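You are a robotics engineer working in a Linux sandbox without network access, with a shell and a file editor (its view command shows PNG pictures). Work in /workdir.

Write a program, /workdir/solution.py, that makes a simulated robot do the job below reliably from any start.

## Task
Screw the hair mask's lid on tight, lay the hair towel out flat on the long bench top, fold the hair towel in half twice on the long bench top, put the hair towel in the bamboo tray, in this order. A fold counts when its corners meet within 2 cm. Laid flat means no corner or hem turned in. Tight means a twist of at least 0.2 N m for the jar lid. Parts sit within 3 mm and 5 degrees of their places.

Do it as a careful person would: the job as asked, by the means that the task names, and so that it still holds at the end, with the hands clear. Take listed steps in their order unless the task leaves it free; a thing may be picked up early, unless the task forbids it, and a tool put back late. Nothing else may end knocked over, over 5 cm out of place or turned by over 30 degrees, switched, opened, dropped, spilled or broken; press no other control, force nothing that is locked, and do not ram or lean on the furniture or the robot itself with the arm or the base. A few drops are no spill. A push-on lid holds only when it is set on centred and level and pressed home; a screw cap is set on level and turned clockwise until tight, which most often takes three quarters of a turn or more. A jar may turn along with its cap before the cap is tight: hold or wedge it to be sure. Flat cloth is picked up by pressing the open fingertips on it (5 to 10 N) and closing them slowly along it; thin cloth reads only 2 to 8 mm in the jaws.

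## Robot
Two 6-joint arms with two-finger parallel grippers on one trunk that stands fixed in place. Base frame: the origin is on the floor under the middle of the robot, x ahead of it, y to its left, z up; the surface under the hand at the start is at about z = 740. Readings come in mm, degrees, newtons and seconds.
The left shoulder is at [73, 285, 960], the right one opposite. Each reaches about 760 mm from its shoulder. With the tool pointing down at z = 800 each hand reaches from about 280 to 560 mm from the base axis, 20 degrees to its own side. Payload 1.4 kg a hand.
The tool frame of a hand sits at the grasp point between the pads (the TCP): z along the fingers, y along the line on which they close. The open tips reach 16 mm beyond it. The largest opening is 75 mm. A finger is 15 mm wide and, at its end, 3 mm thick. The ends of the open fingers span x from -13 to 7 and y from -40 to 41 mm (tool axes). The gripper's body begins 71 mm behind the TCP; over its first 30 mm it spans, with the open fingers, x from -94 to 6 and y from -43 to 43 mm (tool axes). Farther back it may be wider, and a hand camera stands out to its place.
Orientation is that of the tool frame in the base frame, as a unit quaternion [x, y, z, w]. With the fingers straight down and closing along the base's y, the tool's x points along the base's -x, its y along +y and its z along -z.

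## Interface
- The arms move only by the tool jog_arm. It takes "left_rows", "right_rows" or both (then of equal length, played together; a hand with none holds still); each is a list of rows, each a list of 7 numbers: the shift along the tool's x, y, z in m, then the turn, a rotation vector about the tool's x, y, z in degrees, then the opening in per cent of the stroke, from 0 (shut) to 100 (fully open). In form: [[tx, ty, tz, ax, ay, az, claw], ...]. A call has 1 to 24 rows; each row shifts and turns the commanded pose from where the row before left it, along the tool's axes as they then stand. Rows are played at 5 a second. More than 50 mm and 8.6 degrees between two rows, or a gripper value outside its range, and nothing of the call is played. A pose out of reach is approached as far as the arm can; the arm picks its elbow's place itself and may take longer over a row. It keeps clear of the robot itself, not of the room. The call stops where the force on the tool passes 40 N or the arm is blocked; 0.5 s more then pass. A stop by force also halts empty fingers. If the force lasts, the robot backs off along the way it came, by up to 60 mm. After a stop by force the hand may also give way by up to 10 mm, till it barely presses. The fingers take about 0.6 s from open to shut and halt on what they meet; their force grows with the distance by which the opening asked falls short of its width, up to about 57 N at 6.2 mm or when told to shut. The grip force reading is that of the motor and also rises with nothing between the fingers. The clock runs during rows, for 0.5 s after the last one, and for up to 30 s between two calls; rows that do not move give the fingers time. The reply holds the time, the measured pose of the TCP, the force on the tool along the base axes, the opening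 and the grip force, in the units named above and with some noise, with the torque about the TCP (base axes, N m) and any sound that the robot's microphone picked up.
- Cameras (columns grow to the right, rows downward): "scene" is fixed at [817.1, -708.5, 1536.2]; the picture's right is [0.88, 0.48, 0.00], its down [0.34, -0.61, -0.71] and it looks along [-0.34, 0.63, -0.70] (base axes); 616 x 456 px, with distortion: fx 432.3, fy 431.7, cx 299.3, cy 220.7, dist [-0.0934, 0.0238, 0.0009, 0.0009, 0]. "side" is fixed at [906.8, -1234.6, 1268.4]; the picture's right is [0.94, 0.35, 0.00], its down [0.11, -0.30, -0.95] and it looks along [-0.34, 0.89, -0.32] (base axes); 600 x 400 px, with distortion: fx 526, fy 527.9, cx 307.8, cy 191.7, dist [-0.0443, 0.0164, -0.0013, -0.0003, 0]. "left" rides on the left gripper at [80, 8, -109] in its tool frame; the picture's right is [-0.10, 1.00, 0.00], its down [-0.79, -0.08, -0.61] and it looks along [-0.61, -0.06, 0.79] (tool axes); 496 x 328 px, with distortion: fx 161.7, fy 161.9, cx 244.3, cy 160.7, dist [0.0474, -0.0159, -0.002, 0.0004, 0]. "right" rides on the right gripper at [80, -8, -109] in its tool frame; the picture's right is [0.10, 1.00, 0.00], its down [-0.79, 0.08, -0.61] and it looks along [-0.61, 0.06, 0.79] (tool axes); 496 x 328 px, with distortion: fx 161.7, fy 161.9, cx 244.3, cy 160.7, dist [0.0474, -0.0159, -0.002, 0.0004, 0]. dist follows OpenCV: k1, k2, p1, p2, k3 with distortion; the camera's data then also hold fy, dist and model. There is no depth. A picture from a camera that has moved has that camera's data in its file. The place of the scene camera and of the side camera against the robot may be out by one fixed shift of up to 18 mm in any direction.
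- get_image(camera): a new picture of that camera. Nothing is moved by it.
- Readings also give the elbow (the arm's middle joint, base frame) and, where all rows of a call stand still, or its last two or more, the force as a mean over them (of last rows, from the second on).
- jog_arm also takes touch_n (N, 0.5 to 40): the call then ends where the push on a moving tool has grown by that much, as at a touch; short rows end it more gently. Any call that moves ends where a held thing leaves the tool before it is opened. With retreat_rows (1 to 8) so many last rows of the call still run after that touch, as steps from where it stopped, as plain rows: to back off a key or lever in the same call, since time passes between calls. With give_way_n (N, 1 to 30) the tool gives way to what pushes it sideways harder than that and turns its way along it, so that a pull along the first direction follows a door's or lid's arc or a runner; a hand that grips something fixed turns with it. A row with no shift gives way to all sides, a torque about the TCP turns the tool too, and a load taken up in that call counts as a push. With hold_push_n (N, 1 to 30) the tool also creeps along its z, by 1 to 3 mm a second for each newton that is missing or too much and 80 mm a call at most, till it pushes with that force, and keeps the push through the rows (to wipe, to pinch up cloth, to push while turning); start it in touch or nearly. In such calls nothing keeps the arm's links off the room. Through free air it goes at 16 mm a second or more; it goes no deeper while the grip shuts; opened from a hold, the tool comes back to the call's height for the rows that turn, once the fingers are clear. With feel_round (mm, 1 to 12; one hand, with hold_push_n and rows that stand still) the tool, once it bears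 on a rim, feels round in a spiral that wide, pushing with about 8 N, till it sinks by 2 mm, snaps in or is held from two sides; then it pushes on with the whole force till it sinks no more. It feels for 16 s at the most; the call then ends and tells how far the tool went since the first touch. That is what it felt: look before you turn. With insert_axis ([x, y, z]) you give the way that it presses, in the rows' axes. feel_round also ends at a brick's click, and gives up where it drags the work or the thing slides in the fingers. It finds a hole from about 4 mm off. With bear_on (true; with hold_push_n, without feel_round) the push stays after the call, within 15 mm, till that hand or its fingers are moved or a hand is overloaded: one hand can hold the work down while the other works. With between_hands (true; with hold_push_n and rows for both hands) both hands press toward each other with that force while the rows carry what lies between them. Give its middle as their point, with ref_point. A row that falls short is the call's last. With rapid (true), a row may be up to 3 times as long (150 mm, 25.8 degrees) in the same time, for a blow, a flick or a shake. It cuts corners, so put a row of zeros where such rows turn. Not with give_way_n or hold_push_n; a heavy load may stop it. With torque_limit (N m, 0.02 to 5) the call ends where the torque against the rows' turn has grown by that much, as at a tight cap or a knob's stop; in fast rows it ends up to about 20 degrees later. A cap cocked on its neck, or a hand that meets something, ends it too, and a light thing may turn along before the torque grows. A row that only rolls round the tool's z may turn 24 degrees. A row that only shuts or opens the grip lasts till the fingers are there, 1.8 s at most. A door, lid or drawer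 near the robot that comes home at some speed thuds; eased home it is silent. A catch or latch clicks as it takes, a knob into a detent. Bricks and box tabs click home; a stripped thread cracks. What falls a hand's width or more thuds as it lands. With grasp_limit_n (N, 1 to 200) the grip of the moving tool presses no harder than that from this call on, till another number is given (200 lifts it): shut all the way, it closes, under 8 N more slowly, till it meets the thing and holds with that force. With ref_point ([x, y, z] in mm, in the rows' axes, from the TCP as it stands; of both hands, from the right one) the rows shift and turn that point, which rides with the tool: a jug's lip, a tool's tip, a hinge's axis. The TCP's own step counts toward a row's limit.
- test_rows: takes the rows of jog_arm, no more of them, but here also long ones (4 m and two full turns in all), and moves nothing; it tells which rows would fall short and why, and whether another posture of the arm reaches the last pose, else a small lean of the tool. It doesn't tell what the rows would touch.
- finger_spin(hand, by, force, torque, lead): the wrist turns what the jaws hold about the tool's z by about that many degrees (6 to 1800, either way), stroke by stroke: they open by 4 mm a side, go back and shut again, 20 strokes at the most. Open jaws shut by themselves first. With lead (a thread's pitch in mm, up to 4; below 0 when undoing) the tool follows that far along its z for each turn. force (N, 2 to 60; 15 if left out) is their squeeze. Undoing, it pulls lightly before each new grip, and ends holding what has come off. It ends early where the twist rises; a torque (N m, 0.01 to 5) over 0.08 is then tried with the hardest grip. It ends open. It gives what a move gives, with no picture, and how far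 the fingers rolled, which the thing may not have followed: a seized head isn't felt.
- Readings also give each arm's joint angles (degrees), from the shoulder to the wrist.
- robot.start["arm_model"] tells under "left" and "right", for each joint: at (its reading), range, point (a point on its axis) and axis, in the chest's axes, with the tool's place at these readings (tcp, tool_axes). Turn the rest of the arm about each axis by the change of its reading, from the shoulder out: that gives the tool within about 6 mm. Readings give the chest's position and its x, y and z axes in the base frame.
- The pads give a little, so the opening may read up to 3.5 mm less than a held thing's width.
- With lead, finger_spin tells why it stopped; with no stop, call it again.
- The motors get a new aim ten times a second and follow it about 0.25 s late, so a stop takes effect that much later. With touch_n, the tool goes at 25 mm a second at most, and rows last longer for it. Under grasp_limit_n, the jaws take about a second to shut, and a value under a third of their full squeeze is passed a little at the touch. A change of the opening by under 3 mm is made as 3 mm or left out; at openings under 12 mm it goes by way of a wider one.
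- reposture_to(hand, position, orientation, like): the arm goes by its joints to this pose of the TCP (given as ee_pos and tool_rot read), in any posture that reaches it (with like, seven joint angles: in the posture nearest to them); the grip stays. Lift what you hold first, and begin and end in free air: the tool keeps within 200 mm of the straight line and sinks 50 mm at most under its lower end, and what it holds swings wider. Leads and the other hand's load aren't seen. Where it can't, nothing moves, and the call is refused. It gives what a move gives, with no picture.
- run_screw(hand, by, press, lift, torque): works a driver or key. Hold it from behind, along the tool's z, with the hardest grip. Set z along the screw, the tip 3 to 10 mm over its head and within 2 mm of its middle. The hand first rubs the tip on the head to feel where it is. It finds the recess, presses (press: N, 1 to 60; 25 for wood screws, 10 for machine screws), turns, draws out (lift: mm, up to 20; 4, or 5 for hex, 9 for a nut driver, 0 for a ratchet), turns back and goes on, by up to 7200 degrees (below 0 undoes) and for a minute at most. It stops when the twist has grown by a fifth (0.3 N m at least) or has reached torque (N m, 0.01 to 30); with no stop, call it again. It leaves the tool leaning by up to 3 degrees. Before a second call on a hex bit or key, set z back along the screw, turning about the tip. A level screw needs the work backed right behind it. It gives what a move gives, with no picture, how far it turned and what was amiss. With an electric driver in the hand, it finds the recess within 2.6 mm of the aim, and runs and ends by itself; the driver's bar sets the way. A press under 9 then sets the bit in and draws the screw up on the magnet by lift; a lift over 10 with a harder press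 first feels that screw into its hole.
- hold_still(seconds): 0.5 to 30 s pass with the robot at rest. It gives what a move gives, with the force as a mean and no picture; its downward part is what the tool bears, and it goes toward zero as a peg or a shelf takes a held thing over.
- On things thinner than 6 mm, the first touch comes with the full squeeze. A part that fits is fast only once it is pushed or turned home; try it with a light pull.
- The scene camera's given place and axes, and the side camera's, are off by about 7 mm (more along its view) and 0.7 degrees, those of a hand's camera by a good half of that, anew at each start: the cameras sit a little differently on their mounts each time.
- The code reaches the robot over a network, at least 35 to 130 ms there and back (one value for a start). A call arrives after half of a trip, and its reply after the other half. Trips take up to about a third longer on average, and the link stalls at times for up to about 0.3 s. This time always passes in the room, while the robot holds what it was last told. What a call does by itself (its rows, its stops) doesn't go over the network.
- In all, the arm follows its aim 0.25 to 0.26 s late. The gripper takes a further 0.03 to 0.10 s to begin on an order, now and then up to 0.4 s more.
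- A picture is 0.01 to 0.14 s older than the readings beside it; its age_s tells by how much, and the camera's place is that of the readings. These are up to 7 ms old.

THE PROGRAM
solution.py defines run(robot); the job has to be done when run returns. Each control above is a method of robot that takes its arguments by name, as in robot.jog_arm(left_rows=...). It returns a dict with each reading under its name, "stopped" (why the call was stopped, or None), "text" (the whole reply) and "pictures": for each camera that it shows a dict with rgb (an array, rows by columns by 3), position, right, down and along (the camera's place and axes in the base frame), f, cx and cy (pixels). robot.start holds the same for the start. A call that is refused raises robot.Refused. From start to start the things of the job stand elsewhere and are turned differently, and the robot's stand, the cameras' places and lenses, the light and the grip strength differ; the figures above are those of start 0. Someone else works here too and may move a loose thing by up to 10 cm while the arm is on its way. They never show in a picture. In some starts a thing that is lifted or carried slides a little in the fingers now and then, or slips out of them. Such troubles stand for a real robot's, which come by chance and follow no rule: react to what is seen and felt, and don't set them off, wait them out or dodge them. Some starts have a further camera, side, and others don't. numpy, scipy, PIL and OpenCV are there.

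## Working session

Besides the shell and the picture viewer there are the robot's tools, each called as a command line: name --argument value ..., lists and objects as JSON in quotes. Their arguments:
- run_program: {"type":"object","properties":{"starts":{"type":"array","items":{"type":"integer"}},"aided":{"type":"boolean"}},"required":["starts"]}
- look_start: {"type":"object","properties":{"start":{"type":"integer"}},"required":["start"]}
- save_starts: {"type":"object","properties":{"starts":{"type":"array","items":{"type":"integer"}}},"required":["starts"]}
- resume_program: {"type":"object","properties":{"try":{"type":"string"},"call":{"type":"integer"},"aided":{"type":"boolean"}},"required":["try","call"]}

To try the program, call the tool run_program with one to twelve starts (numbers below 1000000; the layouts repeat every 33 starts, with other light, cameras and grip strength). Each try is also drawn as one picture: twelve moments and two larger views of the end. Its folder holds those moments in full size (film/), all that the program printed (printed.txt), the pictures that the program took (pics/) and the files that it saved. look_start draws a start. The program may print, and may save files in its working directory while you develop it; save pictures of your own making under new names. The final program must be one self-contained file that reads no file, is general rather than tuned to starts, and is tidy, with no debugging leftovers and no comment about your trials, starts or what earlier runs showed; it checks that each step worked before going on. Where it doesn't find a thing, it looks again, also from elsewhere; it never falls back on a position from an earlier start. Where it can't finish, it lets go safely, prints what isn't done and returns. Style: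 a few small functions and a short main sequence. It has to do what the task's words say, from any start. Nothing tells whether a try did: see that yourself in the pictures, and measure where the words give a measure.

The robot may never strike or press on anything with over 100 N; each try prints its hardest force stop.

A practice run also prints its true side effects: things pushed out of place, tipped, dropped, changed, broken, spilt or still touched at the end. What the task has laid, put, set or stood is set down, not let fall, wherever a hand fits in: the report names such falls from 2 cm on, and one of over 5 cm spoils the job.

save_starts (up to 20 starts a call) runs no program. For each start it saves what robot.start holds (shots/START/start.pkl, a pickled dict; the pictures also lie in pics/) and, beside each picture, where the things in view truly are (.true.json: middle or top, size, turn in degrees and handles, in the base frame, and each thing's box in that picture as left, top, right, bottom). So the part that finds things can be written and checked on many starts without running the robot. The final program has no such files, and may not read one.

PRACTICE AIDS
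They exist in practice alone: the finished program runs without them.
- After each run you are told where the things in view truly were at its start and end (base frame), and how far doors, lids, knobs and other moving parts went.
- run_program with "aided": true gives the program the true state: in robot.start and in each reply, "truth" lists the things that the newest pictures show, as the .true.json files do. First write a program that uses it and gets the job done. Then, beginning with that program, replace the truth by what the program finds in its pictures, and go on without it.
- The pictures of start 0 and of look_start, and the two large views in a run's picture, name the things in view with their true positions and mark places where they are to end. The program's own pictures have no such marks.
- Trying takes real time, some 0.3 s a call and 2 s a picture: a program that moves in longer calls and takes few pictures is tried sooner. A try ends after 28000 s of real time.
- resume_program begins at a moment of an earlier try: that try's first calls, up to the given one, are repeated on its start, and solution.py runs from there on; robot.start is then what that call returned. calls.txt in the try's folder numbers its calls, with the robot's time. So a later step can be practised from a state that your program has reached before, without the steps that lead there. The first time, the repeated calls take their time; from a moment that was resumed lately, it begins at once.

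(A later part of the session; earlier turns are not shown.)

```bash
cd /workdir; cat dev/src/f_fold.py dev/src/g_main.py; for f in dv.py jp.py tw.py job_towel.py job_jar.py ld.py pl.py lg.sh; do echo "#### $f"; cat dev/$f; done
```

```text
# ----------------------------------------------------------------- the folds

INSET = 13.0
FLAP = 36.0
GRIP_DEPTH = 58.0


def leaned(arm, point, tool, toward, least=0):
    """The pose with the fingers swung toward this side by the least angle that the arm reaches."""
    for lean in range(least, least + 76, 2):
        swung = rotation(lean * np.cross(toward, UP)) @ tool
        if arm.reaches(point, swung):
            return point, swung
    raise Trouble('the %s hand cannot reach %s' % (arm.name, point.round()))


def towel_end(room, arm, box, side):
    """The near edge, the far edge and the hem at one end of the box, in its axes, as the hand sees them."""
    folded = box.size[0] < 0.75 * WIDTH
    patch = Patch(room, [room.look(arm.name)], box.point([0, side * box.size[1] / 2]), 220, 8 if folded else 4)
    across, along = ((patch.points - box.centre) @ box.axes * [1, side]).T
    if len(along) < 300:
        raise Trouble('the towel is not where it was laid')
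    near, far = np.percentile(across[along > np.percentile(along, 99.5) - 40], [0.3, 99.7])
    lines = np.linspace(far - 50 if folded else near, far, 11)[1:-1]
    return near, far, side * np.median([along[abs(across - line) < 3].max(initial=0) for line in lines])


def jaws_lengthwise(arm, box):
    """The tilt and the yaw for a pinch at the middle of the hand's short hem, with the jaws along that hem."""
    point = box.point([0, arm.sign * (LENGTH / 2 - INSET)])
    choices = [(least_tilt(arm, point, yaw), yaw) for yaw in (box.yaw - 90, box.yaw + 90)]
    return min(choices, key=lambda choice: choice[0] + abs(wrap(choice[1] - bearing(point - arm.base))) / 10)


def draw_nearer(room, box):
    """Pull the flat towel toward the robot, if the middles of its short hems are hard to reach."""
    body = room.body
    for way in range(0, 61, 5):
        nearer = Shape(box.point([-way, 0]), box.yaw, box.size)
        if max(jaws_lengthwise(arm, nearer)[0] for arm in body.arms) <= 25:
            break
    if not way:
        return box
    log('draw nearer',way)
    hem, shift = Shape(box.point([-WIDTH / 2, 0]), box.yaw), -(way + 12) * box.axes[:, 0]
    if take_hem(room, hem, -1):
        carry(body, {arm: [arm.shifted(share * shift + 12 * UP) for share in (0.3, 1)] for arm in body.arms}, 60)
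    release(body, {arm: -inward(arm, hem) for arm in body.arms}, JAWS)
    TW('drawn')
    return Shape(box.centre + shift, box.yaw, box.size)


def strip_place(room, box):
    """Where the towel is to lie after its first fold: near, and with room for a hand at either end."""
    things = (room.tray.outline(20)[0], 45), (room.board.outline(12)[0], 15), (room.places[JAR][None], 90)

    def cost(strip):
        total = norm(strip.centre - box.point([-55, 0])) + 2 * abs(strip.yaw - box.yaw)
        total += sum(6 * max(gap - strip.outside(points).min(), 0) for points, gap in things)
        for arm in room.body.arms:
            end = strip.point([-WIDTH / 4, arm.sign * LENGTH / 2])
            total += 4 * max(345 - end[0], 0) + 3 * max(norm(flat(end - arm.base)) - 440, 0)
        return total

    return min((Shape(box.point([x, y]), box.yaw + turned, (WIDTH / 2, LENGTH))
                for x in range(-105, 41, 10) for y in range(-60, 61, 10) for turned in range(-15, 16, 5)), key=cost)


def pinch_midline(room, box):
    """Pinch the middle of each short hem, anew till the camera shows as much cloth on both sides."""
    body, bias = room.body, {arm: 0.0 for arm in room.body.arms}
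    yaws = {arm: jaws_lengthwise(arm, box)[1] for arm in bias}
    points = {arm: box.point([0, arm.sign * (LENGTH / 2 - INSET)]) for arm in bias}
    for attempt in range(4):
        for arm in bias:
            arm.grip = 40
        body.move({arm: (at(points[arm], 40), level_jaws(arm, points[arm], yaws[arm])) for arm in bias})
        for arm in bias:
            near, far, hem = towel_end(room, arm, box, arm.sign)
            points[arm] = box.point([(near + far) / 2 + bias[arm], hem - arm.sign * INSET])
            log('  hover',arm.name,'%.0f %.0f mid %.1f hem %.0f'%(near,far,(near+far)/2,hem))
        G['hook']=lambda arm: towel_end(room, arm, box, arm.sign); G['box']=box
        pinch(body, {arm: (points[arm], yaws[arm], np.zeros(3)) for arm in bias}, 40)
        G['hook']=None
        for arm in list(bias):
            near, far, hem = towel_end(room, arm, box, arm.sign)
            excess = near + far - 2 * (arm.tip - box.centre) @ box.axes[:, 0] + 4
            log('  pinched',arm.name,'%.0f %.0f hem %.0f'%(near,far,hem),'excess %.1f'%excess,'gap',arm.gap)
            bias[arm] += excess / 2
            if has_cloth(arm) and abs(excess) < 7 + 2 * attempt:
                del bias[arm]
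        LOC(box,'pinched')
        if not bias:
            return
        release(body, {arm: np.zeros(3) for arm in bias}, 40)
    raise Trouble('the towel could not be pinched at its middle')


def check_folded(room, arms, expected, what):
    """Look at the folded towel. Returns its rectangle, if that is as neat and as large as it should be."""
    room.body.move({arm: view(arm, expected.point([0, arm.sign * 170 * (len(arms) - 1)]), 220) for arm in arms})
    box, dent = outline(room, [room.look(arm.name) for arm in arms], expected)
    log('CHECK',what,box.size,'dent %.0f'%dent,'at',(box.centre-expected.centre)@expected.axes,'%.1f'%(box.yaw-expected.yaw)); LOC(box,what); PAIRS(box)
    if dent > 30 or any(abs(box.size - expected.size - [8, 0]) > 30):
        raise Trouble('the corners do not meet after ' + what)
    return box


def fold_lengthwise(room, box):
    """Lift the towel by its midline and lay it down so that both halves trail. Returns the strip."""
    body, strip = room.body, strip_place(room, box)
    box = draw_nearer(room, box)
    pinch_midline(room, box)
    half = (body.left.tip - body.right.tip) @ box.axes[:, 1] / 2 + 3
    start = Shape((body.left.tip + body.right.tip) / 2, box.yaw)
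    crease = Shape(strip.point([-WIDTH / 4, 0]), strip.yaw)
    tools = {arm: turn(2, -box.yaw) @ arm.goal()[1] for arm in body.arms}

    def routes(*stops):
        return {arm: [leaned(arm, at(line.point([x, half * arm.sign]), height), turn(2, line.yaw) @ tools[arm],
                             line.axes[:, 0], lean) for line, x, height, lean in stops] for arm in body.arms}

    carry(body, routes((start, 0, 50, 0), (start, 20, 150, 15), (crease, 210, 150, 25)))
    LOC(box,'up')
    body.move(routes((crease, 200, 132, 25), (crease, 100, 100, 40)), speed=100)
    body.move(routes((crease, 60, 70, 45), (crease, 20, 25, 45), (crease, 0, 16, 45)), speed=100)
    body.settle(body.arms)
    LOC(box,'over')
    body.set_grip({arm: 22 for arm in body.arms}, 4)
    body.move({arm: (arm.goal()[0] - 55 * arm.goal()[1][:, 2], None) for arm in body.arms}, speed=100)
    return check_folded(room, body.arms, strip, 'the first fold')


def sweep(arm, pin, outward, yaw, least, thickness):
    """Poses for jaws that close with one finger on the pin, atop the layers, and the other on the bench beyond."""
    for tilt in range(least, 46):
        poses = []
        for gap, height in (arm.grip, 45), (arm.grip, 24), (arm.grip, 0), (50, 0), (32, 0), (18, 0):
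            lean = min(np.degrees(np.arcsin((thickness + 1.5) / gap)), 30)
            tool = rotation(lean * np.cross(UP, outward)) @ leaning(yaw, tilt)
            span = tool[:, 1] * np.sign(tool[:, 1] @ outward)
            poses.append((at(pin, thickness + height + 8 * np.sin(np.radians(tilt))) + gap / 2 * span, tool))
        if all(arm.reaches(*pose) for pose in poses):
            return poses, tilt
    raise Trouble('the %s hand cannot reach the towel' % arm.name)


def straddle(room, arm, box, side, least, depth, thickness):
    """Grip all the layers at one end of the box: one finger pins them while the other sweeps their hems up.

    Returns the hand's tilt, which is the least one or more, and its distance from the far edge.
    """
    body, outward = room.body, side * box.axes[:, 1]
    end = box.point([box.size[0] / 2 - GRIP_DEPTH, side * box.size[1] / 2])
    arm.grip = min(depth + 18, 75)
    for _ in range(4):
        tilt = sweep(arm, end - depth * outward, outward, box.yaw, least, thickness)[1]
        body.move({arm: arm.pose(at(end - 10 * outward - 35 * box.axes[:, 0], 75), tilt, yaw=box.yaw)})
        near, far, hem = towel_end(room, arm, box, side)
        last, end = end, box.point([far - GRIP_DEPTH, hem])
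        log('  end',arm.name,'%.0f %.0f hem %.0f'%(near,far,hem))
        if norm(end - last) < 25:
            break
    poses, tilt = sweep(arm, end - depth * outward, outward, box.yaw, least, thickness)
    body.move({arm: poses[:2]}, speed=120)
    body.settle([arm], 2.0)
    body.move({arm: poses[2]}, speed=25, push=6)
    LOC(box,'down')
    for pose, opening in zip(poses[3:], (50, 32, 0)):
        body.move({arm: pose}, push=6, opening=opening, rows=5)
    body.press([arm], 5)
    LOC(box,'straddled'); PIC(arm)
    return tilt, far - (arm.tip - box.centre) @ box.axes[:, 0]


def fold_across(room, strip, side):
    """Carry one end of the strip over onto the end on this side. Returns the packet."""
    body, along = room.body, side * strip.axes[:, 1]
    start, way = strip.centre - 190 * along, 400 * along
    arm = min(body.arms, key=lambda arm: least_tilt(arm, start, strip.yaw, way))
    body.move({body.other(arm): parked(body.other(arm))})
    tilt, inside = straddle(room, arm, strip, -side, min(least_tilt(arm, start, strip.yaw, way), 45), 42, 5)
    start = arm.goal()[0]

    def route(*stops):
        return {arm: [arm.pose(at(start + share * way, height), tilt, yaw=strip.yaw) for share, height in stops]}

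    carry(body, route((0.02, 30), (0.12, 90), (0.45, 150), (0.58, 135)))
    near, far, hem = towel_end(room, arm, strip, side)
    log('  dest %.0f %.0f hem %.0f'%(near,far,hem),'inside %.0f'%inside,'tilt %.0f'%tilt); LOC(strip,'up')
    way = strip.point([far - inside, hem - side * FLAP]) - start
    carry(body, route((0.82, 100), (0.96, 45), (1, 22)))
    body.settle([arm])
    LOC(strip,'over')
    body.set_grip({arm: 50}, 6)
    body.move(route((1, 80)), speed=100)
    LOC(strip,'risen')
    expected = Shape(strip.point([far - WIDTH / 4, hem - side * LENGTH / 4]), strip.yaw, (WIDTH / 2, LENGTH / 2))
    return check_folded(room, [arm], expected, 'the second fold')


def tray_way(room, arm, tool, outward):
    """The poses that draw the hanging packet down into the tray, its open end outward, and where it then lies."""
    tray, choices = room.tray, []
    axis = bearing(tray.centre - arm.base) + wrap(tray.yaw - bearing(tray.centre - arm.base), 180)
    for turned, shift in itertools.product(range(-12, 13, 4), range(-20, 21, 10)):
        ahead = heading(axis + turned)
        held = turn(2, axis + turned - bearing(outward)) @ tool
        centre = tray.centre + shift * heading(axis)
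        stops = (-124, 235), (-124, 187), (-69, 160), (1, 95), (41, 36), (56, 20), (83, 20), (83, 110)
        try:
            poses = [leaned(arm, at(centre + x * ahead, height), held, ahead) for x, height in stops]
        except Trouble:
            continue
        cost = abs(turned) + abs(shift) / 3 + poses[-2][1][:, 2] @ ahead * 30 + max(240 - norm(flat(poses[0][0] - arm.base)), 0)
        choices.append((cost, poses, Shape(centre, axis + turned - 90, (WIDTH / 2, LENGTH / 2))))
    if not choices:
        raise Trouble('the tray is out of reach')
    return min(choices, key=lambda choice: choice[0])[1:]


def put_in_tray(room, packet, side):
    """Lift the packet by its open end and lay it in the tray."""
    body, outward = room.body, side * packet.axes[:, 1]
    arm = min(body.arms, key=lambda arm: norm(room.tray.centre - arm.base))
    body.move({body.other(arm): parked(body.other(arm)), arm: view(arm, room.tray.centre, 220)})
    room.find_tray([room.look(arm.name)])
    log('  dest','','tilt %d'%straddle(room, arm, packet, side, 0, 62, 10)[0])
    start, tool = arm.goal()
    carry(body, {arm: [leaned(arm, at(start - back * outward, height), tool, unit(flat(start - arm.base)))
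                       for back, height in ((2, 30), (16, 120), (36, 235))]})
    LOC(packet,'up'); PIC(arm)
    poses, place = tray_way(room, arm, tool, outward)
    carry(body, {arm: poses[0]})
    LOC(place,'above'); PIC(arm)
    carry(body, {arm: poses[1:-2]}, 100)
    body.settle([arm])
    LOC(place,'over')
    body.move({arm: poses[-2]}, opening=70, rows=8)
    body.move({arm: poses[-1]}, speed=100)
    box = check_folded(room, [arm], place, 'the way to the tray')
    if room.tray.outside(box.outline(8)[0]).max() > 0:
        raise Trouble('the towel hangs over the rim of the tray')


# ------------------------------------------------------------------- the job

def withdraw(room):
    """Lower whatever the hands hold till it rests, let go and take the hands away."""
    body = room.body
    for arm in body.arms:
        arm.rest()
    holders = [arm for arm in body.arms if has_cloth(arm)]
    if holders:
        body.move({arm: arm.pose(at(arm.tip, 40), 10) for arm in holders}, speed=100)
    body.set_grip({arm: 56 for arm in body.arms}, 3)
    body.move({arm: [arm.shifted(60 * UP), parked(arm)] for arm in body.arms})


def tidy_towel(room):
    sheet = lay_flat(room, find_site(room))
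    log('FLAT',G['S'].n)
    side = np.sign((room.tray.centre - sheet.centre) @ sheet.axes[:, 1])
    strip = fold_lengthwise(room, sheet)
    log('FOLD1',G['S'].n)
    packet = fold_across(room, strip, side)
    log('FOLD2',G['S'].n)
    put_in_tray(room, packet, side)
    log('TRAY',G['S'].n)


def attempt(room, step, tries):
    """Do a step; after any trouble let go, look at the bench anew and begin it again."""
    for _ in range(tries):
        try:
            return step(room)
        except Trouble as trouble:
            log('TROUBLE',G['S'].n,trouble); TW('   ')
            last = trouble
            withdraw(room)
            room.look_round()
    raise last
#### dv.py
"""development harness: loads src pieces, logs to a file, keeps truth"""
import glob,os,sys,time,pickle
for _f in sorted(glob.glob('/workdir/dev/src/*.py')):
    exec(compile(open(_f).read(),_f,'exec'))
np.set_printoptions(precision=1,suppress=True,linewidth=220)
def startno(): return int(os.getcwd().split('start')[-1].split('_')[0])
_log=[None]
def log(*a):
    if _log[0] is None: _log[0]=open('log.txt','a')
    print(*a,file=_log[0],flush=True)
class Spy:
    def __init__(s,robot):
        s.r=robot; s.start=robot.start; s.Refused=robot.Refused; s.truth={}; s.n=0; s.last=0; s.t=0; s.note(robot.start); s.t0=time.time()
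    def note(s,r):
        if 'time_s' not in r and 'pictures' not in r: return r
        for t in r.get('truth') or []: s.truth[t['name']]=t
        s.t=r.get('time_s',s.t)
        if r.get('stopped'): log('   STOP',s.n,r['stopped'][:80])
        for line in (r.get('text') or '').split('\n'):
            m=re.search(r'(\w+) hand out of reach[^(]*\((.*?);',line)
            if m and (m.group(1),m.group(2)[6:])!=getattr(s,'last',0): log('   SHORT',s.n,*m.groups())
            if m: s.last=(m.group(1),m.group(2)[6:])
        for k in r:
            if 'sound' in k or 'short' in k or 'heard' in k: log('   NOTE',s.n,k,r[k])
        return r
    def __getattr__(s,k):
        def f(**a):
            s.n+=1; return s.note(getattr(s.r,k)(**a))
        return f
    def T(s,n): return np.array(s.truth[n]['centre'])
    def C(s): return np.array(s.truth['hair towel']['own_corners'])
    def tw(s,tag=''):
        t=s.truth['hair towel']; log('%s [%d t%.0f r%.0f]'%(tag,s.n,s.t,time.time()-s.t0),'towel',' '.join('(%d,%d,%d)'%(c[0],c[1],c[2]-740) for c in t['own_corners']),t['lies_open'],'top',t['top_z']-740)
#### jp.py
from dv import *
import dv
N={JAR:'hair mask jar',LID:'jar lid'}
G={}
def ERR(t,s): return None if s is None or s is False else (s-G['S'].T(N[t]))[:2]
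def REL(tag,a,t):
    S=G['S']; T=S.truth[N[t]]; log(tag,t.name,'gap',a.gap,'obj-tip',S.T(N[t])-a.tip,'tilt',T['tilt'],'tip',a.tip-[0,0,740],'miss',a.tip-a.goal()[0])
dv.ERR=ERR; dv.REL=REL
def LJ(tag,a,more=''):
    S=G['S']; j,l=S.truth['hair mask jar'],S.truth['jar lid']
    log(tag,'[%d]'%S.n,'lid-jar',S.T('jar lid')-S.T('hair mask jar'),'tilts',l['tilt'],j['tilt'],'yaws',l['yaw'],j['yaw'],'jar-tip',(j['centre']-a.tip)[:2],'tip',a.tip-[0,0,740],'roll %.1f'%a.q[5],'Tz %.2f'%a.torque[2],'gap',a.gap,more)
dv.LJ=LJ
def NEAR(p):
    C=G['S'].C(); i=norm((C-p)[:,:2]).argmin(); return 'corner %d off %s z %.0f'%(i,(C[i]-p)[:2],C[i,2]-740)
def TW(tag): G['S'].tw(tag)
dv.NEAR=NEAR; dv.TW=TW
dv.G=G
def LOC(box,tag):
    S=G['S']; L=np.c_[(S.C()-box.centre)@box.axes,S.C()[:,2]-740]
    log('   ',tag,'[%d]'%S.n,' '.join('(%d,%d,%d)'%tuple(c.round()) for c in L),'top',S.truth['hair towel']['top_z']-740,'tips',*[np.r_[(a.tip-box.centre)@box.axes,a.tip[2]-740,a.gap].round() for a in G['b'].arms if a.tip[2]<940 or a.grip==0])
def PAIRS(box):
    C=G['S'].C(); D=norm(C[:,None]-C[None]); log('    PAIRS 01 %.0f 23 %.0f | 03 %.0f 12 %.0f | all %.0f'%(D[0,1],D[2,3],D[0,3],D[1,2],D.max()),'open',G['S'].truth['hair towel']['lies_open'])
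def PIC(a): G['S'].get_image(camera=a.name)
def HOOK(places):
    if G.get('hook'):
        for a in places:
            n,f,h=G['hook'](a); box=G['box']; log('  touch',a.name,'%.0f %.0f hem %.0f'%(n,f,h),'excess %.1f'%(n+f-2*(a.tip-box.centre)@box.axes[:,0]+4))
dv.LOC,dv.PAIRS,dv.PIC,dv.HOOK=LOC,PAIRS,PIC,HOOK
#### tw.py
from jp import *
import copy
def P(*x): return np.array(x,float)
def boot(robot,fresh=False):
    """Room, from a cached survey where there is one"""
    S=Spy(robot); G['S']=S
    f='/workdir/dev/cache/%d.pkl'%startno()
    if not S.start.get('pictures') or 'left' not in S.start['pictures'] or 'right' not in S.start['pictures'] or 'left_ee_pos' not in S.start:
        r=S.hold_still(seconds=0.5); S.start=dict(r,pictures={c:S.get_image(camera=c)['pictures'][c] for c in ('scene','left','right')})
    room=Room(S)
    if os.path.exists(f) and not fresh:
        D=pickle.load(open(f,'rb'))
        for a in room.body.arms: a.offset=D['off'][a.name]
        room.body.update(room.body.reply)
        for a in room.body.arms: a.rest()
        for n,c in room.cameras.items(): c.error,c.wood,c.light=D['cam'][n]
        for k in('bench','tray','board','heap'): setattr(room,k,Shape(*D[k]))
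    else:
        room.survey(); save(room)
    return S,room,room.body
def save(room):
    D=dict(off={a.name:a.offset for a in room.body.arms},cam={n:(c.error,c.wood,c.light) for n,c in room.cameras.items()})
    for k in('bench','tray','board','heap'): s=getattr(room,k); D[k]=(s.centre,s.yaw,s.size,s.height)
    pickle.dump(D,open('/workdir/dev/cache/%d.pkl'%startno(),'wb'))
def pic(S,*cams): return [S.get_image(camera=c)['pictures'][c] for c in cams]
def ends(S):
    """corners as far-left, far-right, near-left, near-right of a roughly flat towel"""
    C=S.C(); pairs=sorted([(0,3),(1,2)],key=lambda p:-C[list(p),0].sum())
    return [k for p in pairs for k in sorted(p,key=lambda k:-C[k,1])]
def tpinch(b,T,opening=37,push=7,rows=8,h=50):
    """T: arm->(point,tool)"""
    for a in T: a.grip=opening
    b.move({a:(at(p,h),R) for a,(p,R) in T.items()})
    b.move({a:(p+UP*(8*np.sin(np.radians(tilt_of(R)))+5),R) for a,(p,R) in T.items()},speed=100)
    b.settle(list(T))
    b.set_grip({a:opening for a in T},2,push); b.set_grip({a:0 for a in T},rows,push)
def guard(job):
    def run(robot):
        try: job(*boot(robot))
        except Exception:
            import traceback; log('ERROR',*[l.strip()[-90:] for l in traceback.format_exc().split('\n') if 'File' in l or ': ' in l][-4:])
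    return run
def runno(): return int(os.getcwd().split('/')[-1].split('_')[0])
def cbox(S,yaw):
    C=S.C(); return boxed(C,yaw)
def pairs(S,box,tag):
    """long-fold corner offsets in the box's frame: top minus bottom"""
    C=S.C(); out=[]
    for i,j in ((0,1),(2,3)):
        lo,hi=sorted((i,j),key=lambda k:C[k,2]); out.append('%s z%.0f'%(((C[hi]-C[lo])@box.axes).round(),C[hi,2]-740))
    t=S.truth['hair towel']; log(tag,'[%d]'%S.n,*out,'open',t['lies_open'],'top',t['top_z']-740)
def side_places(room,box,v):
    """pinch places on the short hems, v from the middle, by each hand's own picture"""
    b=room.body; out={}
    b.move({a:view(a,box.point([0,200*a.sign]),200) for a in b.arms})
    for a in b.arms:
        pt=Patch(room,[room.look(a.name)],box.point([0,200*a.sign]),200,4)
        L=(pt.points-box.centre)@box.axes; end=L[:,1]*a.sign; m=end>np.percentile(end,99)-60
        lo,hi=L[m,0].min(),L[m,0].max(); mid=(lo+hi)/2; u=end[abs(L[:,0]-mid-v)<10].max()
        C=(G['S'].C()-box.centre)@box.axes; C=C[C[:,1]*a.sign>0]
        log('side',a.name,'%.0f %.0f u %.0f'%(lo,hi,u),'true',np.sort(C[:,0]).round(),C[:,1].round())
        out[a]=box.point([mid+v,(u-27)*a.sign])
    return out
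def tsheet(S,yaw=15):
    """true frame of a flat towel"""
    C=S.C(); u=(C[0]+C[1]-C[2]-C[3]); u=u*np.sign(u[1]); return Shape(C.mean(0),bearing(u)-90,(WIDTH,LENGTH))
def way(b,box,half,yaw,*stops):
    return {a:[a.pose(at(box.point([x,half*a.sign]),h),0,yaw=yaw) for x,h in stops] for a in b.arms}
def loc(S,box,tag):
    L=np.c_[(S.C()-box.centre)@box.axes,S.C()[:,2]-740]; log(tag,'[%d]'%S.n,' '.join('(%d,%d,%d)'%tuple(c.round()) for c in L),'top',S.truth['hair towel']['top_z']-740,'tips',*[np.r_[(a.tip-box.centre)@box.axes,a.tip[2]-740,a.gap].round() for a in G['b'].arms])
def rolled(a,p,yaw,pitch=0): return a.pose(p,pitch,np.clip(wrap(yaw-bearing(p-a.base)),-100,100))
def way(b,box,half,yaw,*stops):
    return {a:[rolled(a,at(box.point([x,half*a.sign]),h),yaw) for x,h in stops] for a in b.arms}
def end_corners(room,a,box):
    """the two corners at this hand's end, by its own picture, in the box's frame"""
    p=room.look(a.name); pt=Patch(room,[p],box.point([0,200*a.sign]),200,4)
    L=(pt.points-box.centre)@box.axes*[1,a.sign]; end=np.percentile(L[:,1],99.5); m=L[:,1]>end-40
    lo,hi=np.percentile(L[m,0],[0.3,99.7]); mid=(lo+hi)/2
    side=[L[(abs(L[:,0]-mid-k*50)<15),1].max() for k in(-1,1)]
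    C=(G['S'].C()-box.centre)@box.axes; C=C[C[:,1]*a.sign>0]
    log('  end',a.name,'%.0f %.0f mid %.1f u'%(lo,hi,mid),np.round(side),'true',np.sort(C[:,0]).round(),C[:,1].round())
    return mid,np.mean(side)
def rolled(a,p,yaw,pitch=0):
    """jaws across the yaw as nearly as the roll allows"""
    for tilt in sorted(range(-20,90),key=lambda t:abs(t-pitch)):
        roll=0
        for _ in range(4): roll=np.clip(roll+wrap(yaw-yaw_of(a.posed(p,tilt,0,roll))),-111,111)
        tool=a.posed(p,tilt,0,roll)
        if a.reaches(p,tool): return p,tool
    raise Trouble('no reach %s'%p)
def way(b,box,half,*stops):
    return {a:[rolled(a,at(box.point([x,half*a.sign]),h),box.yaw-90*a.sign) for x,h in stops] for a in b.arms}
def swung(b,box,half,tools,*stops):
    out={}
    for a in b.arms:
        out[a]=[]
        for x,h,lean in stops:
            p=at(box.point([x,half*a.sign]),h)
            for extra in range(0,60,2):
                tool=rotation(-(lean+extra)*box.axes[:,1])@tools[a]
                if a.reaches(p,tool): break
            else: raise Trouble('no reach %s %s'%(a.name,(x,h,lean)))
            out[a].append((p,tool))
    return out
def swing1(a,box,tool,axis,*stops):
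    """stops: x,y,h,lean about the box's axis"""
    out=[]
    for x,y,h,lean in stops:
        p=at(box.point([x,y]),h)
        for extra in range(0,60,2):
            t=rotation(lean*box.axes[:,axis]); t=rotation(-extra*(t@tool)[:,1])@t@tool
            if a.reaches(p,t): break
        else: raise Trouble('no reach %s %s'%(a.name,(x,y,h,lean)))
        if extra: log('  extra',extra,x,y,h)
        out.append((p,t))
    return {a:out}
def strip_box(S):
    C=S.C(); u=(C[0]+C[1]-C[2]-C[3]); u=u*np.sign(u[1]); yaw=bearing(u)-90
    return Shape(C.mean(0)-62*heading(yaw),yaw,(124,LENGTH))
def seen(room,a,box,tag=''):
    pt=Patch(room,[room.look(a.name)],box.centre,260,6); L=(pt.points-box.centre)@box.axes
    m=abs(L[:,0])<30; c=abs(L[:,1])<60
    log('  seen',tag,'u',L[m,1].min().round(),L[m,1].max().round(),'v',L[c,0].min().round(),L[c,0].max().round()); return (L[c,0].min()+L[c,0].max())/2,(L[m,1].min()+L[m,1].max())/2
def leaned(arm, point, tool, toward, least=0):
    for lean in range(least, 75, 2):
        turned = rotation(lean * np.cross(toward, UP)) @ tool
        if arm.reaches(point, turned): return point, turned
    raise Trouble('no reach %s'%point)
def low_look(S,room,box,tag):
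    """left hand looks at the open end from low down"""
    b=room.body; a=b.left; a.grip=75
    b.move({b.right:parked(b.right),a:a.pose(at(box.point([30,150]),90),20,yaw=box.yaw-90)})
    b.move({a:a.pose(at(box.point([30,140]),25),42,yaw=box.yaw-90)}); pic(S,'left'); LOC(box,tag)
    b.move({a:a.pose(at(box.point([30,150]),90),20,yaw=box.yaw-90)})
#### job_towel.py
import sys; sys.path.insert(0,'/workdir/dev')
from jp import *
def run(robot):
    S=Spy(robot); G['S']=S
    try:
        room=Room(S); G['b']=room.body; room.survey()
        from tw import save; save(room)
        room.places[JAR]=np.array([250,-560,740.]); room.places.pop(LID)
        log('survey',S.n,'tray err',(room.tray.centre-S.T('bamboo tray'))[:2] if 'bamboo tray' in S.truth else None)
        attempt(room,tidy_towel,2)
    except Exception:
        import traceback; log('ERROR',*[l.strip()[-90:] for l in traceback.format_exc().split('\n') if 'File' in l or ': ' in l][-4:])
    log('END t %.0f real %.0f'%(S.t,time.time()-S.t0))
#### job_jar.py
import sys; sys.path.insert(0,'/workdir/dev')
from jp import *
def job(S):
    room=Room(S); b=room.body; L,R=b.arms; room.survey()
    log('survey',S.t,R.offset,L.offset,room.places[JAR],room.places[LID])
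    close_jar(room); LJ('end',R); log('time',S.t)
def run(robot):
    S=Spy(robot); G['S']=S
    try: job(S)
    except Exception as e:
        import traceback; log(traceback.format_exc())
#### ld.py
"""offline: a Room with the cached calibration, and the pictures of a run"""
import sys; sys.path.insert(0,'/workdir/dev')
from dv import *; import dv,json
from PIL import Image
dv.log=lambda *a:print(*a)
dv.TW=dv.NEAR=lambda *a:''
def room_of(start,cache=None):
    class R: pass
    r=R(); r.start=pickle.load(open('/workdir/shots/%d/start.pkl'%start,'rb')) if os.path.exists('/workdir/shots/%d'%start) else pickle.load(open('/workdir/shots/0/start.pkl','rb'))
    room=Room(r); D=pickle.load(open(cache or '/workdir/dev/cache/%d.pkl'%start,'rb'))
    for a in room.body.arms: a.offset=D['off'][a.name]
    for n,c in room.cameras.items():
        if n in D['cam']: c.error,c.wood,c.light=D['cam'][n]
    for k in('bench','tray','board','heap'): setattr(room,k,Shape(*D[k]))
    room.places[JAR]=np.array([250,-560,740.])
    return room
def load(room,f):
    d=json.load(open(f[:-4]+'.json')); d['rgb']=np.array(Image.open(f).convert('RGB'))
    return Picture(room.cameras[f[:-4].split('_')[-1]],d)
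def files(run,start,pat): return sorted(glob.glob('/workdir/runs/%03d_start%d/pics/*%s.png'%(run,start,pat)))
def ortho(p,centre,half,step=1.5,h=5):
    g=grid(centre,half,step,h); return np.nan_to_num(p.colours(p.pixels(g)))[::-1,::-1]
def sheet(ims,k,f='/tmp/a.png'):
    ims=[np.clip(i,0,255).astype(np.uint8) for i in ims]; ims=[np.dstack([i]*3) if i.ndim==2 else i for i in ims]
    while len(ims)%k: ims.append(ims[0]*0)
    Image.fromarray(np.vstack([np.hstack(ims[i:i+k]) for i in range(0,len(ims),k)])).save(f)
def shots(d):
    """call number -> picture file"""
    calls=[int(l.split()[0]) for l in open(d+'/calls.txt') if 'get_image' in l]
    fs=[f for f in sorted(glob.glob(d+'/pics/*.png'),key=lambda f:int(f.split('/')[-1].split('_')[0])) if not f.split('/')[-1].startswith('000')]
    return dict(zip(calls[-len(fs):],fs))
def before(d,n,k=1): return [f for c,f in shots(d).items() if c<=n][-k:]
def bright(im): return np.clip(im*max(1,min(2.0,200/np.percentile(im,97))),0,255).astype(np.uint8)
#### pl.py
"""pl.py RUN[_startK] regex back width cols [slice] : the last pictures before each matching log line with a [call]"""
from ld import *
import re
ims=[]; k,w,cols=map(int,sys.argv[3:6])
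for d in sorted(glob.glob('/workdir/runs/%s*'%sys.argv[1])):
    for m in re.finditer(sys.argv[2]+r' \[(\d+)(?:\]| t)',open(d+'/log.txt').read()):
        for f in before(d,int(m.group(1)),k):
            im=cv2.resize(bright(np.array(Image.open(f).convert('RGB'))),(w,w*2//3),interpolation=cv2.INTER_AREA)
            cv2.putText(im,'%s [%s] %s'%(d.split('start')[-1],m.group(1),f.split('/')[-1][:-4]),(4,12),0,0.4,(255,255,0),1); ims.append(im)
if len(sys.argv)>6: ims=eval('ims[%s]'%sys.argv[6])
sheet(ims,cols)
#### lg.sh
#!/bin/bash
# lg.sh RUN [grep pattern]
for d in /workdir/runs/$(printf %03d $1)_*; do echo "== ${d##*_}"; grep -E "${2:-.}" $d/log.txt | cut -c1-${3:-200}; done
```

```bash
cd /workdir; cat runs/045_start5/log.txt | cut -c1-220 | tail -42; echo; dev/lg.sh 45 'TROUBLE|ERROR|END|FLAT|FOLD|TRAY ' 150
```

```text
sheet True [512.9 -77.8] 22.0 [278.2 432.9] dent 15 blunt 6
    [97 t163 r627] towel (313,76,4) (556,179,3) (717,-215,13) (486,-324,6) 0.99 top 17.0
FLAT 97
  hover left -134 139 mid 2.2 hem 210
  hover right -125 136 mid 5.4 hem -217
  touch left -138 137 hem 209 excess -0.1
  touch right -123 136 hem -219 excess 17.6
pinch [('left', 5.0, 0), ('right', 5.0, 1)]
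  pinched left -120 126 hem 209 excess 3.3 gap 5.0
  pinched right -103 125 hem -220 excess 24.6 gap 5.0
    pinched [112] (-111,217,5) (121,224,3) (130,-214,6) (-93,-218,6) top 17.0 tips [  3. 197.   5.   5.] [   1. -202.   -2.    5.]
  hover right -115 140 mid 12.5 hem -218
  touch right -117 53 hem -225 excess -85.7
pinch [('right', 3.2, 27)]
  pinched right -112 121 hem -221 excess -2.3 gap 3.2
    pinched [124] (-111,217,5) (121,224,3) (138,-209,8) (-104,-219,6) top 17.0 tips [  3. 197.   5.   5.] [   8. -198.    1.    3.]
    up [125] (116,193,29) (140,194,29) (55,-227,7) (11,-221,24) top 157.0 tips [121. 172. 148.   5.] [  50. -219.  143.    3.]
    over [131] (30,211,3) (37,216,8) (-5,-216,7) (-38,-221,3) top 64.0 tips [-84. 208.  16.   5.] [-129. -198.   59.    3.]
CHECK the first fold [158.2 456.7] dent 27 at [ 3.2 16.4] 3.4
    the first fold [136] (56,204,3) (62,211,8) (72,-222,7) (38,-233,3) top 25.0 tips [ -0. 109. 169.  22.] [  -0. -136.  167.   22.]
    PAIRS 01 10 23 36 | 03 437 12 433 | all 444 open 0.54
FOLD1 136
  end right -75 70 hem -228
    down [145] (56,204,3) (62,211,8) (71,-222,6) (38,-233,3) top 25.0 tips [   1. -214.    1.   60.]
    straddled [149] (57,190,3) (64,196,9) (81,-223,19) (42,-214,3) top 35.0 tips [  12. -201.    3.    6.]
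  dest -77 62 hem 212 inside 58 tilt 13
    up [152] (57,190,3) (64,196,9) (84,37,156) (41,20,135) top 167.0 tips [ 10.  41. 135.   6.]
    over [157] (56,193,3) (61,201,9) (79,201,44) (42,170,25) top 58.0 tips [  5. 190.  23.   6.]
    risen [159] (56,193,3) (61,201,8) (78,220,3) (46,217,21) top 32.0 tips [  6. 189.  85.  50.]
CHECK the second fold [154.8 254.2] dent 24 at [ 2.2 19. ] 1.4
    the second fold [161] (58,69,3) (64,77,8) (81,96,3) (49,94,22) top 32.0 tips [ -8. -20. 165.  50.]
    PAIRS 01 11 23 37 | 03 33 12 26 | all 37 open 0.29
TROUBLE 161 the corners do not meet after the second fold
    [161 t265 r986] towel (464,119,3) (467,128,8) (478,151,3) (448,140,22) 0.29 top 32.0
tray (array([425.3, 307.3]), 14) was [435.3 317.3] 12
end left [348.3 108.3] [371.7  92.8] corner 3 off [99.7 31.7] z 22
   STOP 181 stopped in row 4 (left hand): the held thing left the tool; the commanded pose i
pinch [('left', 9.5, 2)]
hang [184 t300 r1091] towel (556,-149,414) (515,-139,481) (508,-124,456) (519,-131,506) 0.1 top 546.0
tail [186 t306 r1128] towel (565,261,8) (531,301,22) (503,312,12) (521,366,8) 0.2 top 95.0
ERROR File "/workdir/dev/src/e_towel.py", line 218, in hold_diagonal File "/workdir/dev/src/e_towel.py", line 178, in lay_tail File "/workdir/dev/src/e_towel.py", line 50, in tip ValueError: attempt to get argmax of an e
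END t 309 real 1138

== start13
FLAT 128
FOLD1 184
FOLD2 209
TRAY 236
END t 362 real 1324
== start15
FLAT 151
TROUBLE 191 the corners do not meet after the first fold
FLAT 287
FOLD1 326
FOLD2 350
TROUBLE 380 the corners do not meet after the way to the tray
ERROR File "/workdir/dev/src/g_main.py", line 25, in tidy_towel File "/workdir/dev/src/f_fold.py", line 243, in put_in_tray File "/workdir/dev/src/f_f
END t 571 real 2116
== start16
FLAT 237
TROUBLE 310 the corners do not meet after the first fold
FLAT 465
FOLD1 510
FOLD2 535
TROUBLE 564 the corners do not meet after the way to the tray
ERROR File "/workdir/dev/src/g_main.py", line 25, in tidy_towel File "/workdir/dev/src/f_fold.py", line 243, in put_in_tray File "/workdir/dev/src/f_f
END t 858 real 3037
== start23
TROUBLE 206 the towel does not come to lie flat
FLAT 370
FOLD1 409
TROUBLE 431 the corners do not meet after the second fold
ERROR File "/workdir/dev/src/g_main.py", line 23, in tidy_towel File "/workdir/dev/src/f_fold.py", line 201, in fold_across File "/workdir/dev/src/f_f
END t 679 real 2282
== start24
FLAT 174
FOLD1 211
FOLD2 233
TRAY 257
END t 390 real 1429
== start28
FLAT 103
TROUBLE 142 the corners do not meet after the first fold
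FLAT 270
TROUBLE 313 the corners do not meet after the first fold
ERROR File "/workdir/dev/src/g_main.py", line 21, in tidy_towel File "/workdir/dev/src/f_fold.py", line 133, in fold_lengthwise File "/workdir/dev/src
END t 481 real 1769
== start32
TROUBLE 230 the towel does not come to lie flat
TROUBLE 446 the towel does not come to lie flat
ERROR File "/workdir/dev/src/g_main.py", line 33, in attempt File "/workdir/dev/src/g_main.py", line 18, in tidy_towel File "/workdir/dev/src/e_towel.
END t 672 real 2352
== start5
FLAT 97
FOLD1 136
TROUBLE 161 the corners do not meet after the second fold
ERROR File "/workdir/dev/src/e_towel.py", line 218, in hold_diagonal File "/workdir/dev/src/e_towel.py", line 178, in lay_tail File "/workdir/dev/src/
END t 309 real 1138
== start9
TROUBLE 163 the right hand cannot reach the towel
FLAT 269
TROUBLE 340 the corners do not meet after the first fold
ERROR File "/workdir/dev/src/g_main.py", line 21, in tidy_towel File "/workdir/dev/src/f_fold.py", line 133, in fold_lengthwise File "/workdir/dev/src
END t 509 real 1728
```

```bash
cd /workdir; dev/lg.sh 45 'touch|pinched (left|right)|CHECK|PAIRS|draw nearer|hover' 110 | head -170
```

```text
== start13
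draw nearer 5
  hover left -132 134 mid 1.3 hem 214
  hover right -139 129 mid -5.0 hem -208
  touch left -133 132 hem 214 excess 10.1
  touch right -137 128 hem -210 excess 12.2
  pinched left -116 116 hem 216 excess 1.8 gap 3.5
  pinched right -114 116 hem -213 excess 8.6 gap 5.6
  hover right -130 127 mid -1.6 hem -214
  touch right -130 125 hem -215 excess 5.6
  pinched right -119 115 hem -216 excess 1.3 gap 6.3
CHECK the first fold [150.1 446.7] dent 27 at [-7.6  4.2] -0.8
    PAIRS 01 7 23 9 | 03 437 12 434 | all 438 open 0.51
CHECK the second fold [146.  240.3] dent 13 at [ 3.8 17.7] -0.3
    PAIRS 01 7 23 20 | 03 21 12 30 | all 30 open 0.27
CHECK the way to the tray [143.2 229.3] dent 18 at [-15.9   6.6] -1.6
    PAIRS 01 11 23 17 | 03 23 12 31 | all 31 open 0.27
== start15
  hover left -126 135 mid 4.6 hem 216
  hover right -129 142 mid 6.3 hem -222
  touch left -125 133 hem 218 excess 8.2
  touch right -131 142 hem -222 excess 11.9
  pinched left -112 120 hem 218 excess 3.5 gap 3.1
  pinched right -113 130 hem -221 excess 7.9 gap 3.6
  hover right -124 142 mid 9.1 hem -224
  touch right -126 142 hem -220 excess 5.2
  pinched right -110 131 hem -221 excess 3.3 gap 3.8
CHECK the first fold [151.  470.4] dent 42 at [-0.6 11.6] 0.6
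    PAIRS 01 9 23 12 | 03 435 12 433 | all 437 open 0.51
  hover left -130 135 mid 2.4 hem 216
  hover right -130 141 mid 5.1 hem -223
  touch left -130 132 hem 219 excess 8.6
  touch right -133 139 hem -221 excess 13.1
  pinched left -118 116 hem 218 excess 1.4 gap 3.6
  pinched right -128 137 hem -222 excess 11.4 gap 0.0
  hover right -132 140 mid 4.2 hem -225
  touch right -134 137 hem -220 excess -2.6
  pinched right -123 124 hem -221 excess -0.0 gap 4.8
CHECK the first fold [149.6 462.7] dent 30 at [-5.3  8.8] 0.9
    PAIRS 01 10 23 7 | 03 436 12 434 | all 436 open 0.52
CHECK the second fold [148.4 241.2] dent 13 at [ 0.3 17.4] 0.6
    PAIRS 01 11 23 20 | 03 23 12 19 | all 24 open 0.27
CHECK the way to the tray [141.  237.4] dent 40 at [-9.5  0.5] 2.6
    PAIRS 01 8 23 20 | 03 12 12 18 | all 20 open 0.27
== start16
  hover left -123 141 mid 9.1 hem 216
  hover right -131 141 mid 4.7 hem -220
  touch left -124 140 hem 217 excess 2.3
  touch right -130 138 hem -221 excess 12.4
  pinched left -110 128 hem 217 excess 0.1 gap 3.5
  pinched right -112 127 hem -222 excess 8.4 gap 3.5
  hover right -125 142 mid 8.6 hem -222
  touch right -122 139 hem -220 excess 25.7
  pinched right -90 123 hem -222 excess 25.4 gap 3.5
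  hover right -110 136 mid 12.6 hem -217
  touch right -107 115 hem -224 excess -30.1
  pinched right -93 114 hem -230 excess -35.0 gap 3.9
  hover right -99 142 mid 21.5 hem -221
  touch right -107 142 hem -226 excess 11.3
  pinched right -90 138 hem -228 excess 10.5 gap 4.3
CHECK the first fold [146.2 457.7] dent 40 at [-4.9  0.3] 1.8
    PAIRS 01 19 23 9 | 03 431 12 432 | all 435 open 0.52
  hover left -128 142 mid 6.8 hem 216
  hover right -123 146 mid 11.4 hem -215
  touch left -127 141 hem 219 excess 12.3
  touch right -121 142 hem -212 excess 11.7
  pinched left -113 127 hem 221 excess 9.0 gap 5.9
  pinched right -103 132 hem -213 excess 9.5 gap 3.9
  hover left -119 133 mid 6.9 hem 219
  hover right -112 147 mid 17.7 hem -214
  touch left -121 136 hem 224 excess 2.5
  touch right -109 145 hem -211 excess 6.1
  pinched left -109 123 hem 222 excess 1.6 gap 3.5
  pinched right -93 140 hem -212 excess 7.6 gap 3.9
CHECK the first fold [146.1 454.7] dent 28 at [-13.1   6.7] 1.0
    PAIRS 01 12 23 9 | 03 435 12 433 | all 436 open 0.52
CHECK the second fold [148.3 246. ] dent 14 at [ 1.6 18.9] 1.2
    PAIRS 01 29 23 10 | 03 29 12 29 | all 29 open 0.27
CHECK the way to the tray [146.1 226.5] dent 33 at [-3.2 -6.2] -0.3
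    PAIRS 01 32 23 10 | 03 31 12 26 | all 33 open 0.27
== start23
  hover left -124 138 mid 7.0 hem 216
  hover right -119 138 mid 9.2 hem -214
  touch left -125 136 hem 217 excess 6.1
  touch right -118 136 hem -210 excess 13.6
  pinched left -112 121 hem 214 excess 3.0 gap 3.4
  pinched right -106 127 hem -209 excess 7.7 gap 3.8
  hover right -118 140 mid 10.9 hem -209
  touch right -117 139 hem -209 excess 7.0
  pinched right -104 125 hem -209 excess 4.1 gap 3.8
CHECK the first fold [145.7 452.2] dent 21 at [-12.5   9.4] 0.1
    PAIRS 01 9 23 8 | 03 435 12 436 | all 438 open 0.51
CHECK the second fold [159.3 248.4] dent 31 at [-0.4 18.4] -1.1
    PAIRS 01 9 23 18 | 03 28 12 27 | all 34 open 0.29
== start24
  hover left -140 129 mid -5.5 hem 214
  hover right -135 134 mid -0.9 hem -216
  touch left -141 128 hem 216 excess 4.5
  touch right -134 131 hem -212 excess 18.0
  pinched left -124 112 hem 215 excess 3.0 gap 5.0
  pinched right -117 116 hem -211 excess 16.0 gap 6.4
  hover right -128 129 mid 0.6 hem -216
  touch right -128 125 hem -213 excess -4.1
  pinched right -116 117 hem -212 excess -0.6 gap 5.6
CHECK the first fold [147.7 450.8] dent 24 at [-8.  7.] -1.6
    PAIRS 01 6 23 10 | 03 436 12 436 | all 439 open 0.51
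CHECK the second fold [143.9 241.7] dent 22 at [0.3 1.5] 3.4
    PAIRS 01 6 23 33 | 03 29 12 26 | all 33 open 0.26
CHECK the way to the tray [142.1 210.1] dent 28 at [-13.9  -7.7] 3.8
    PAIRS 01 6 23 26 | 03 29 12 19 | all 29 open 0.26
== start28
  hover left -131 141 mid 5.0 hem 215
  hover right -132 138 mid 2.9 hem -220
  touch left -133 140 hem 215 excess 9.9
  touch right -133 137 hem -219 excess 15.9
  pinched left -116 123 hem 215 excess 9.3 gap 5.2
  pinched right -118 120 hem -219 excess 11.4 gap 4.8
  hover left -128 136 mid 3.8 hem 214
  hover right -132 132 mid 0.4 hem -219
  touch left -129 137 hem 215 excess -0.0
  touch right -132 131 hem -219 excess 3.4
  pinched left -115 127 hem 219 excess 5.0 gap 3.0
  pinched right -115 122 hem -219 excess 6.2 gap 5.2
CHECK the first fold [143.8 468.9] dent 26 at [1.2 7.7] 0.7
    PAIRS 01 7 23 13 | 03 434 12 435 | all 436 open 0.52
  hover left -139 135 mid -1.9 hem 214
  hover right -139 136 mid -1.4 hem -218
  touch left -139 134 hem 217 excess 16.3
  touch right -140 136 hem -218 excess 12.3
  pinched left -125 119 hem 216 excess 9.3 gap 4.8
  pinched right -124 120 hem -216 excess 7.7 gap 5.2
  hover left -135 129 mid -3.1 hem 216
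  hover right -134 132 mid -0.6 hem -216
  touch left -139 129 hem 217 excess 7.1
  touch right -136 132 hem -216 excess 1.8
  pinched left -125 113 hem 217 excess 5.5 gap 5.2
  pinched right -121 122 hem -217 excess 4.1 gap 5.2
CHECK the first fold [146.3 466.2] dent 27 at [-9.  12.2] -0.0
    PAIRS 01 9 23 10 | 03 435 12 433 | all 436 open 0.51
== start32
== start5
  hover left -134 139 mid 2.2 hem 210
  hover right -125 136 mid 5.4 hem -217
  touch left -138 137 hem 209 excess -0.1
  touch right -123 136 hem -219 excess 17.6
  pinched left -120 126 hem 209 excess 3.3 gap 5.0
  pinched right -103 125 hem -220 excess 24.6 gap 5.0
  hover right -115 140 mid 12.5 hem -218
  touch right -117 53 hem -225 excess -85.7
  pinched right -112 121 hem -221 excess -2.3 gap 3.2
CHECK the first fold [158.2 456.7] dent 27 at [ 3.2 16.4] 3.4
    PAIRS 01 10 23 36 | 03 437 12 433 | all 444 open 0.54
CHECK the second fold [154.8 254.2] dent 24 at [ 2.2 19. ] 1.4
    PAIRS 01 11 23 37 | 03 33 12 26 | all 37 open 0.29
== start9
draw nearer 5
  hover left -135 154 mid 9.1 hem 205
  hover right -129 141 mid 6.0 hem -209
  touch left -141 153 hem 204 excess 0.2
  touch right -132 138 hem -209 excess 13.3
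  pinched left -125 136 hem 204 excess -1.4 gap 4.9
  pinched right -121 122 hem -212 excess 7.2 gap 5.5
  hover right -127 136 mid 4.8 hem -213
  touch right -127 130 hem -212 excess 12.5
  pinched right -123 120 hem -208 excess 14.1 gap 4.4
  hover right -121 132 mid 5.1 hem -212
  touch right -127 123 hem -215 excess -14.0
  pinched right -126 120 hem -213 excess -4.5 gap 5.6
CHECK the first fold [150.  454.6] dent 34 at [-0.2 -3.3] 0.7
    PAIRS 01 8 23 11 | 03 433 12 436 | all 441 open 0.51
```

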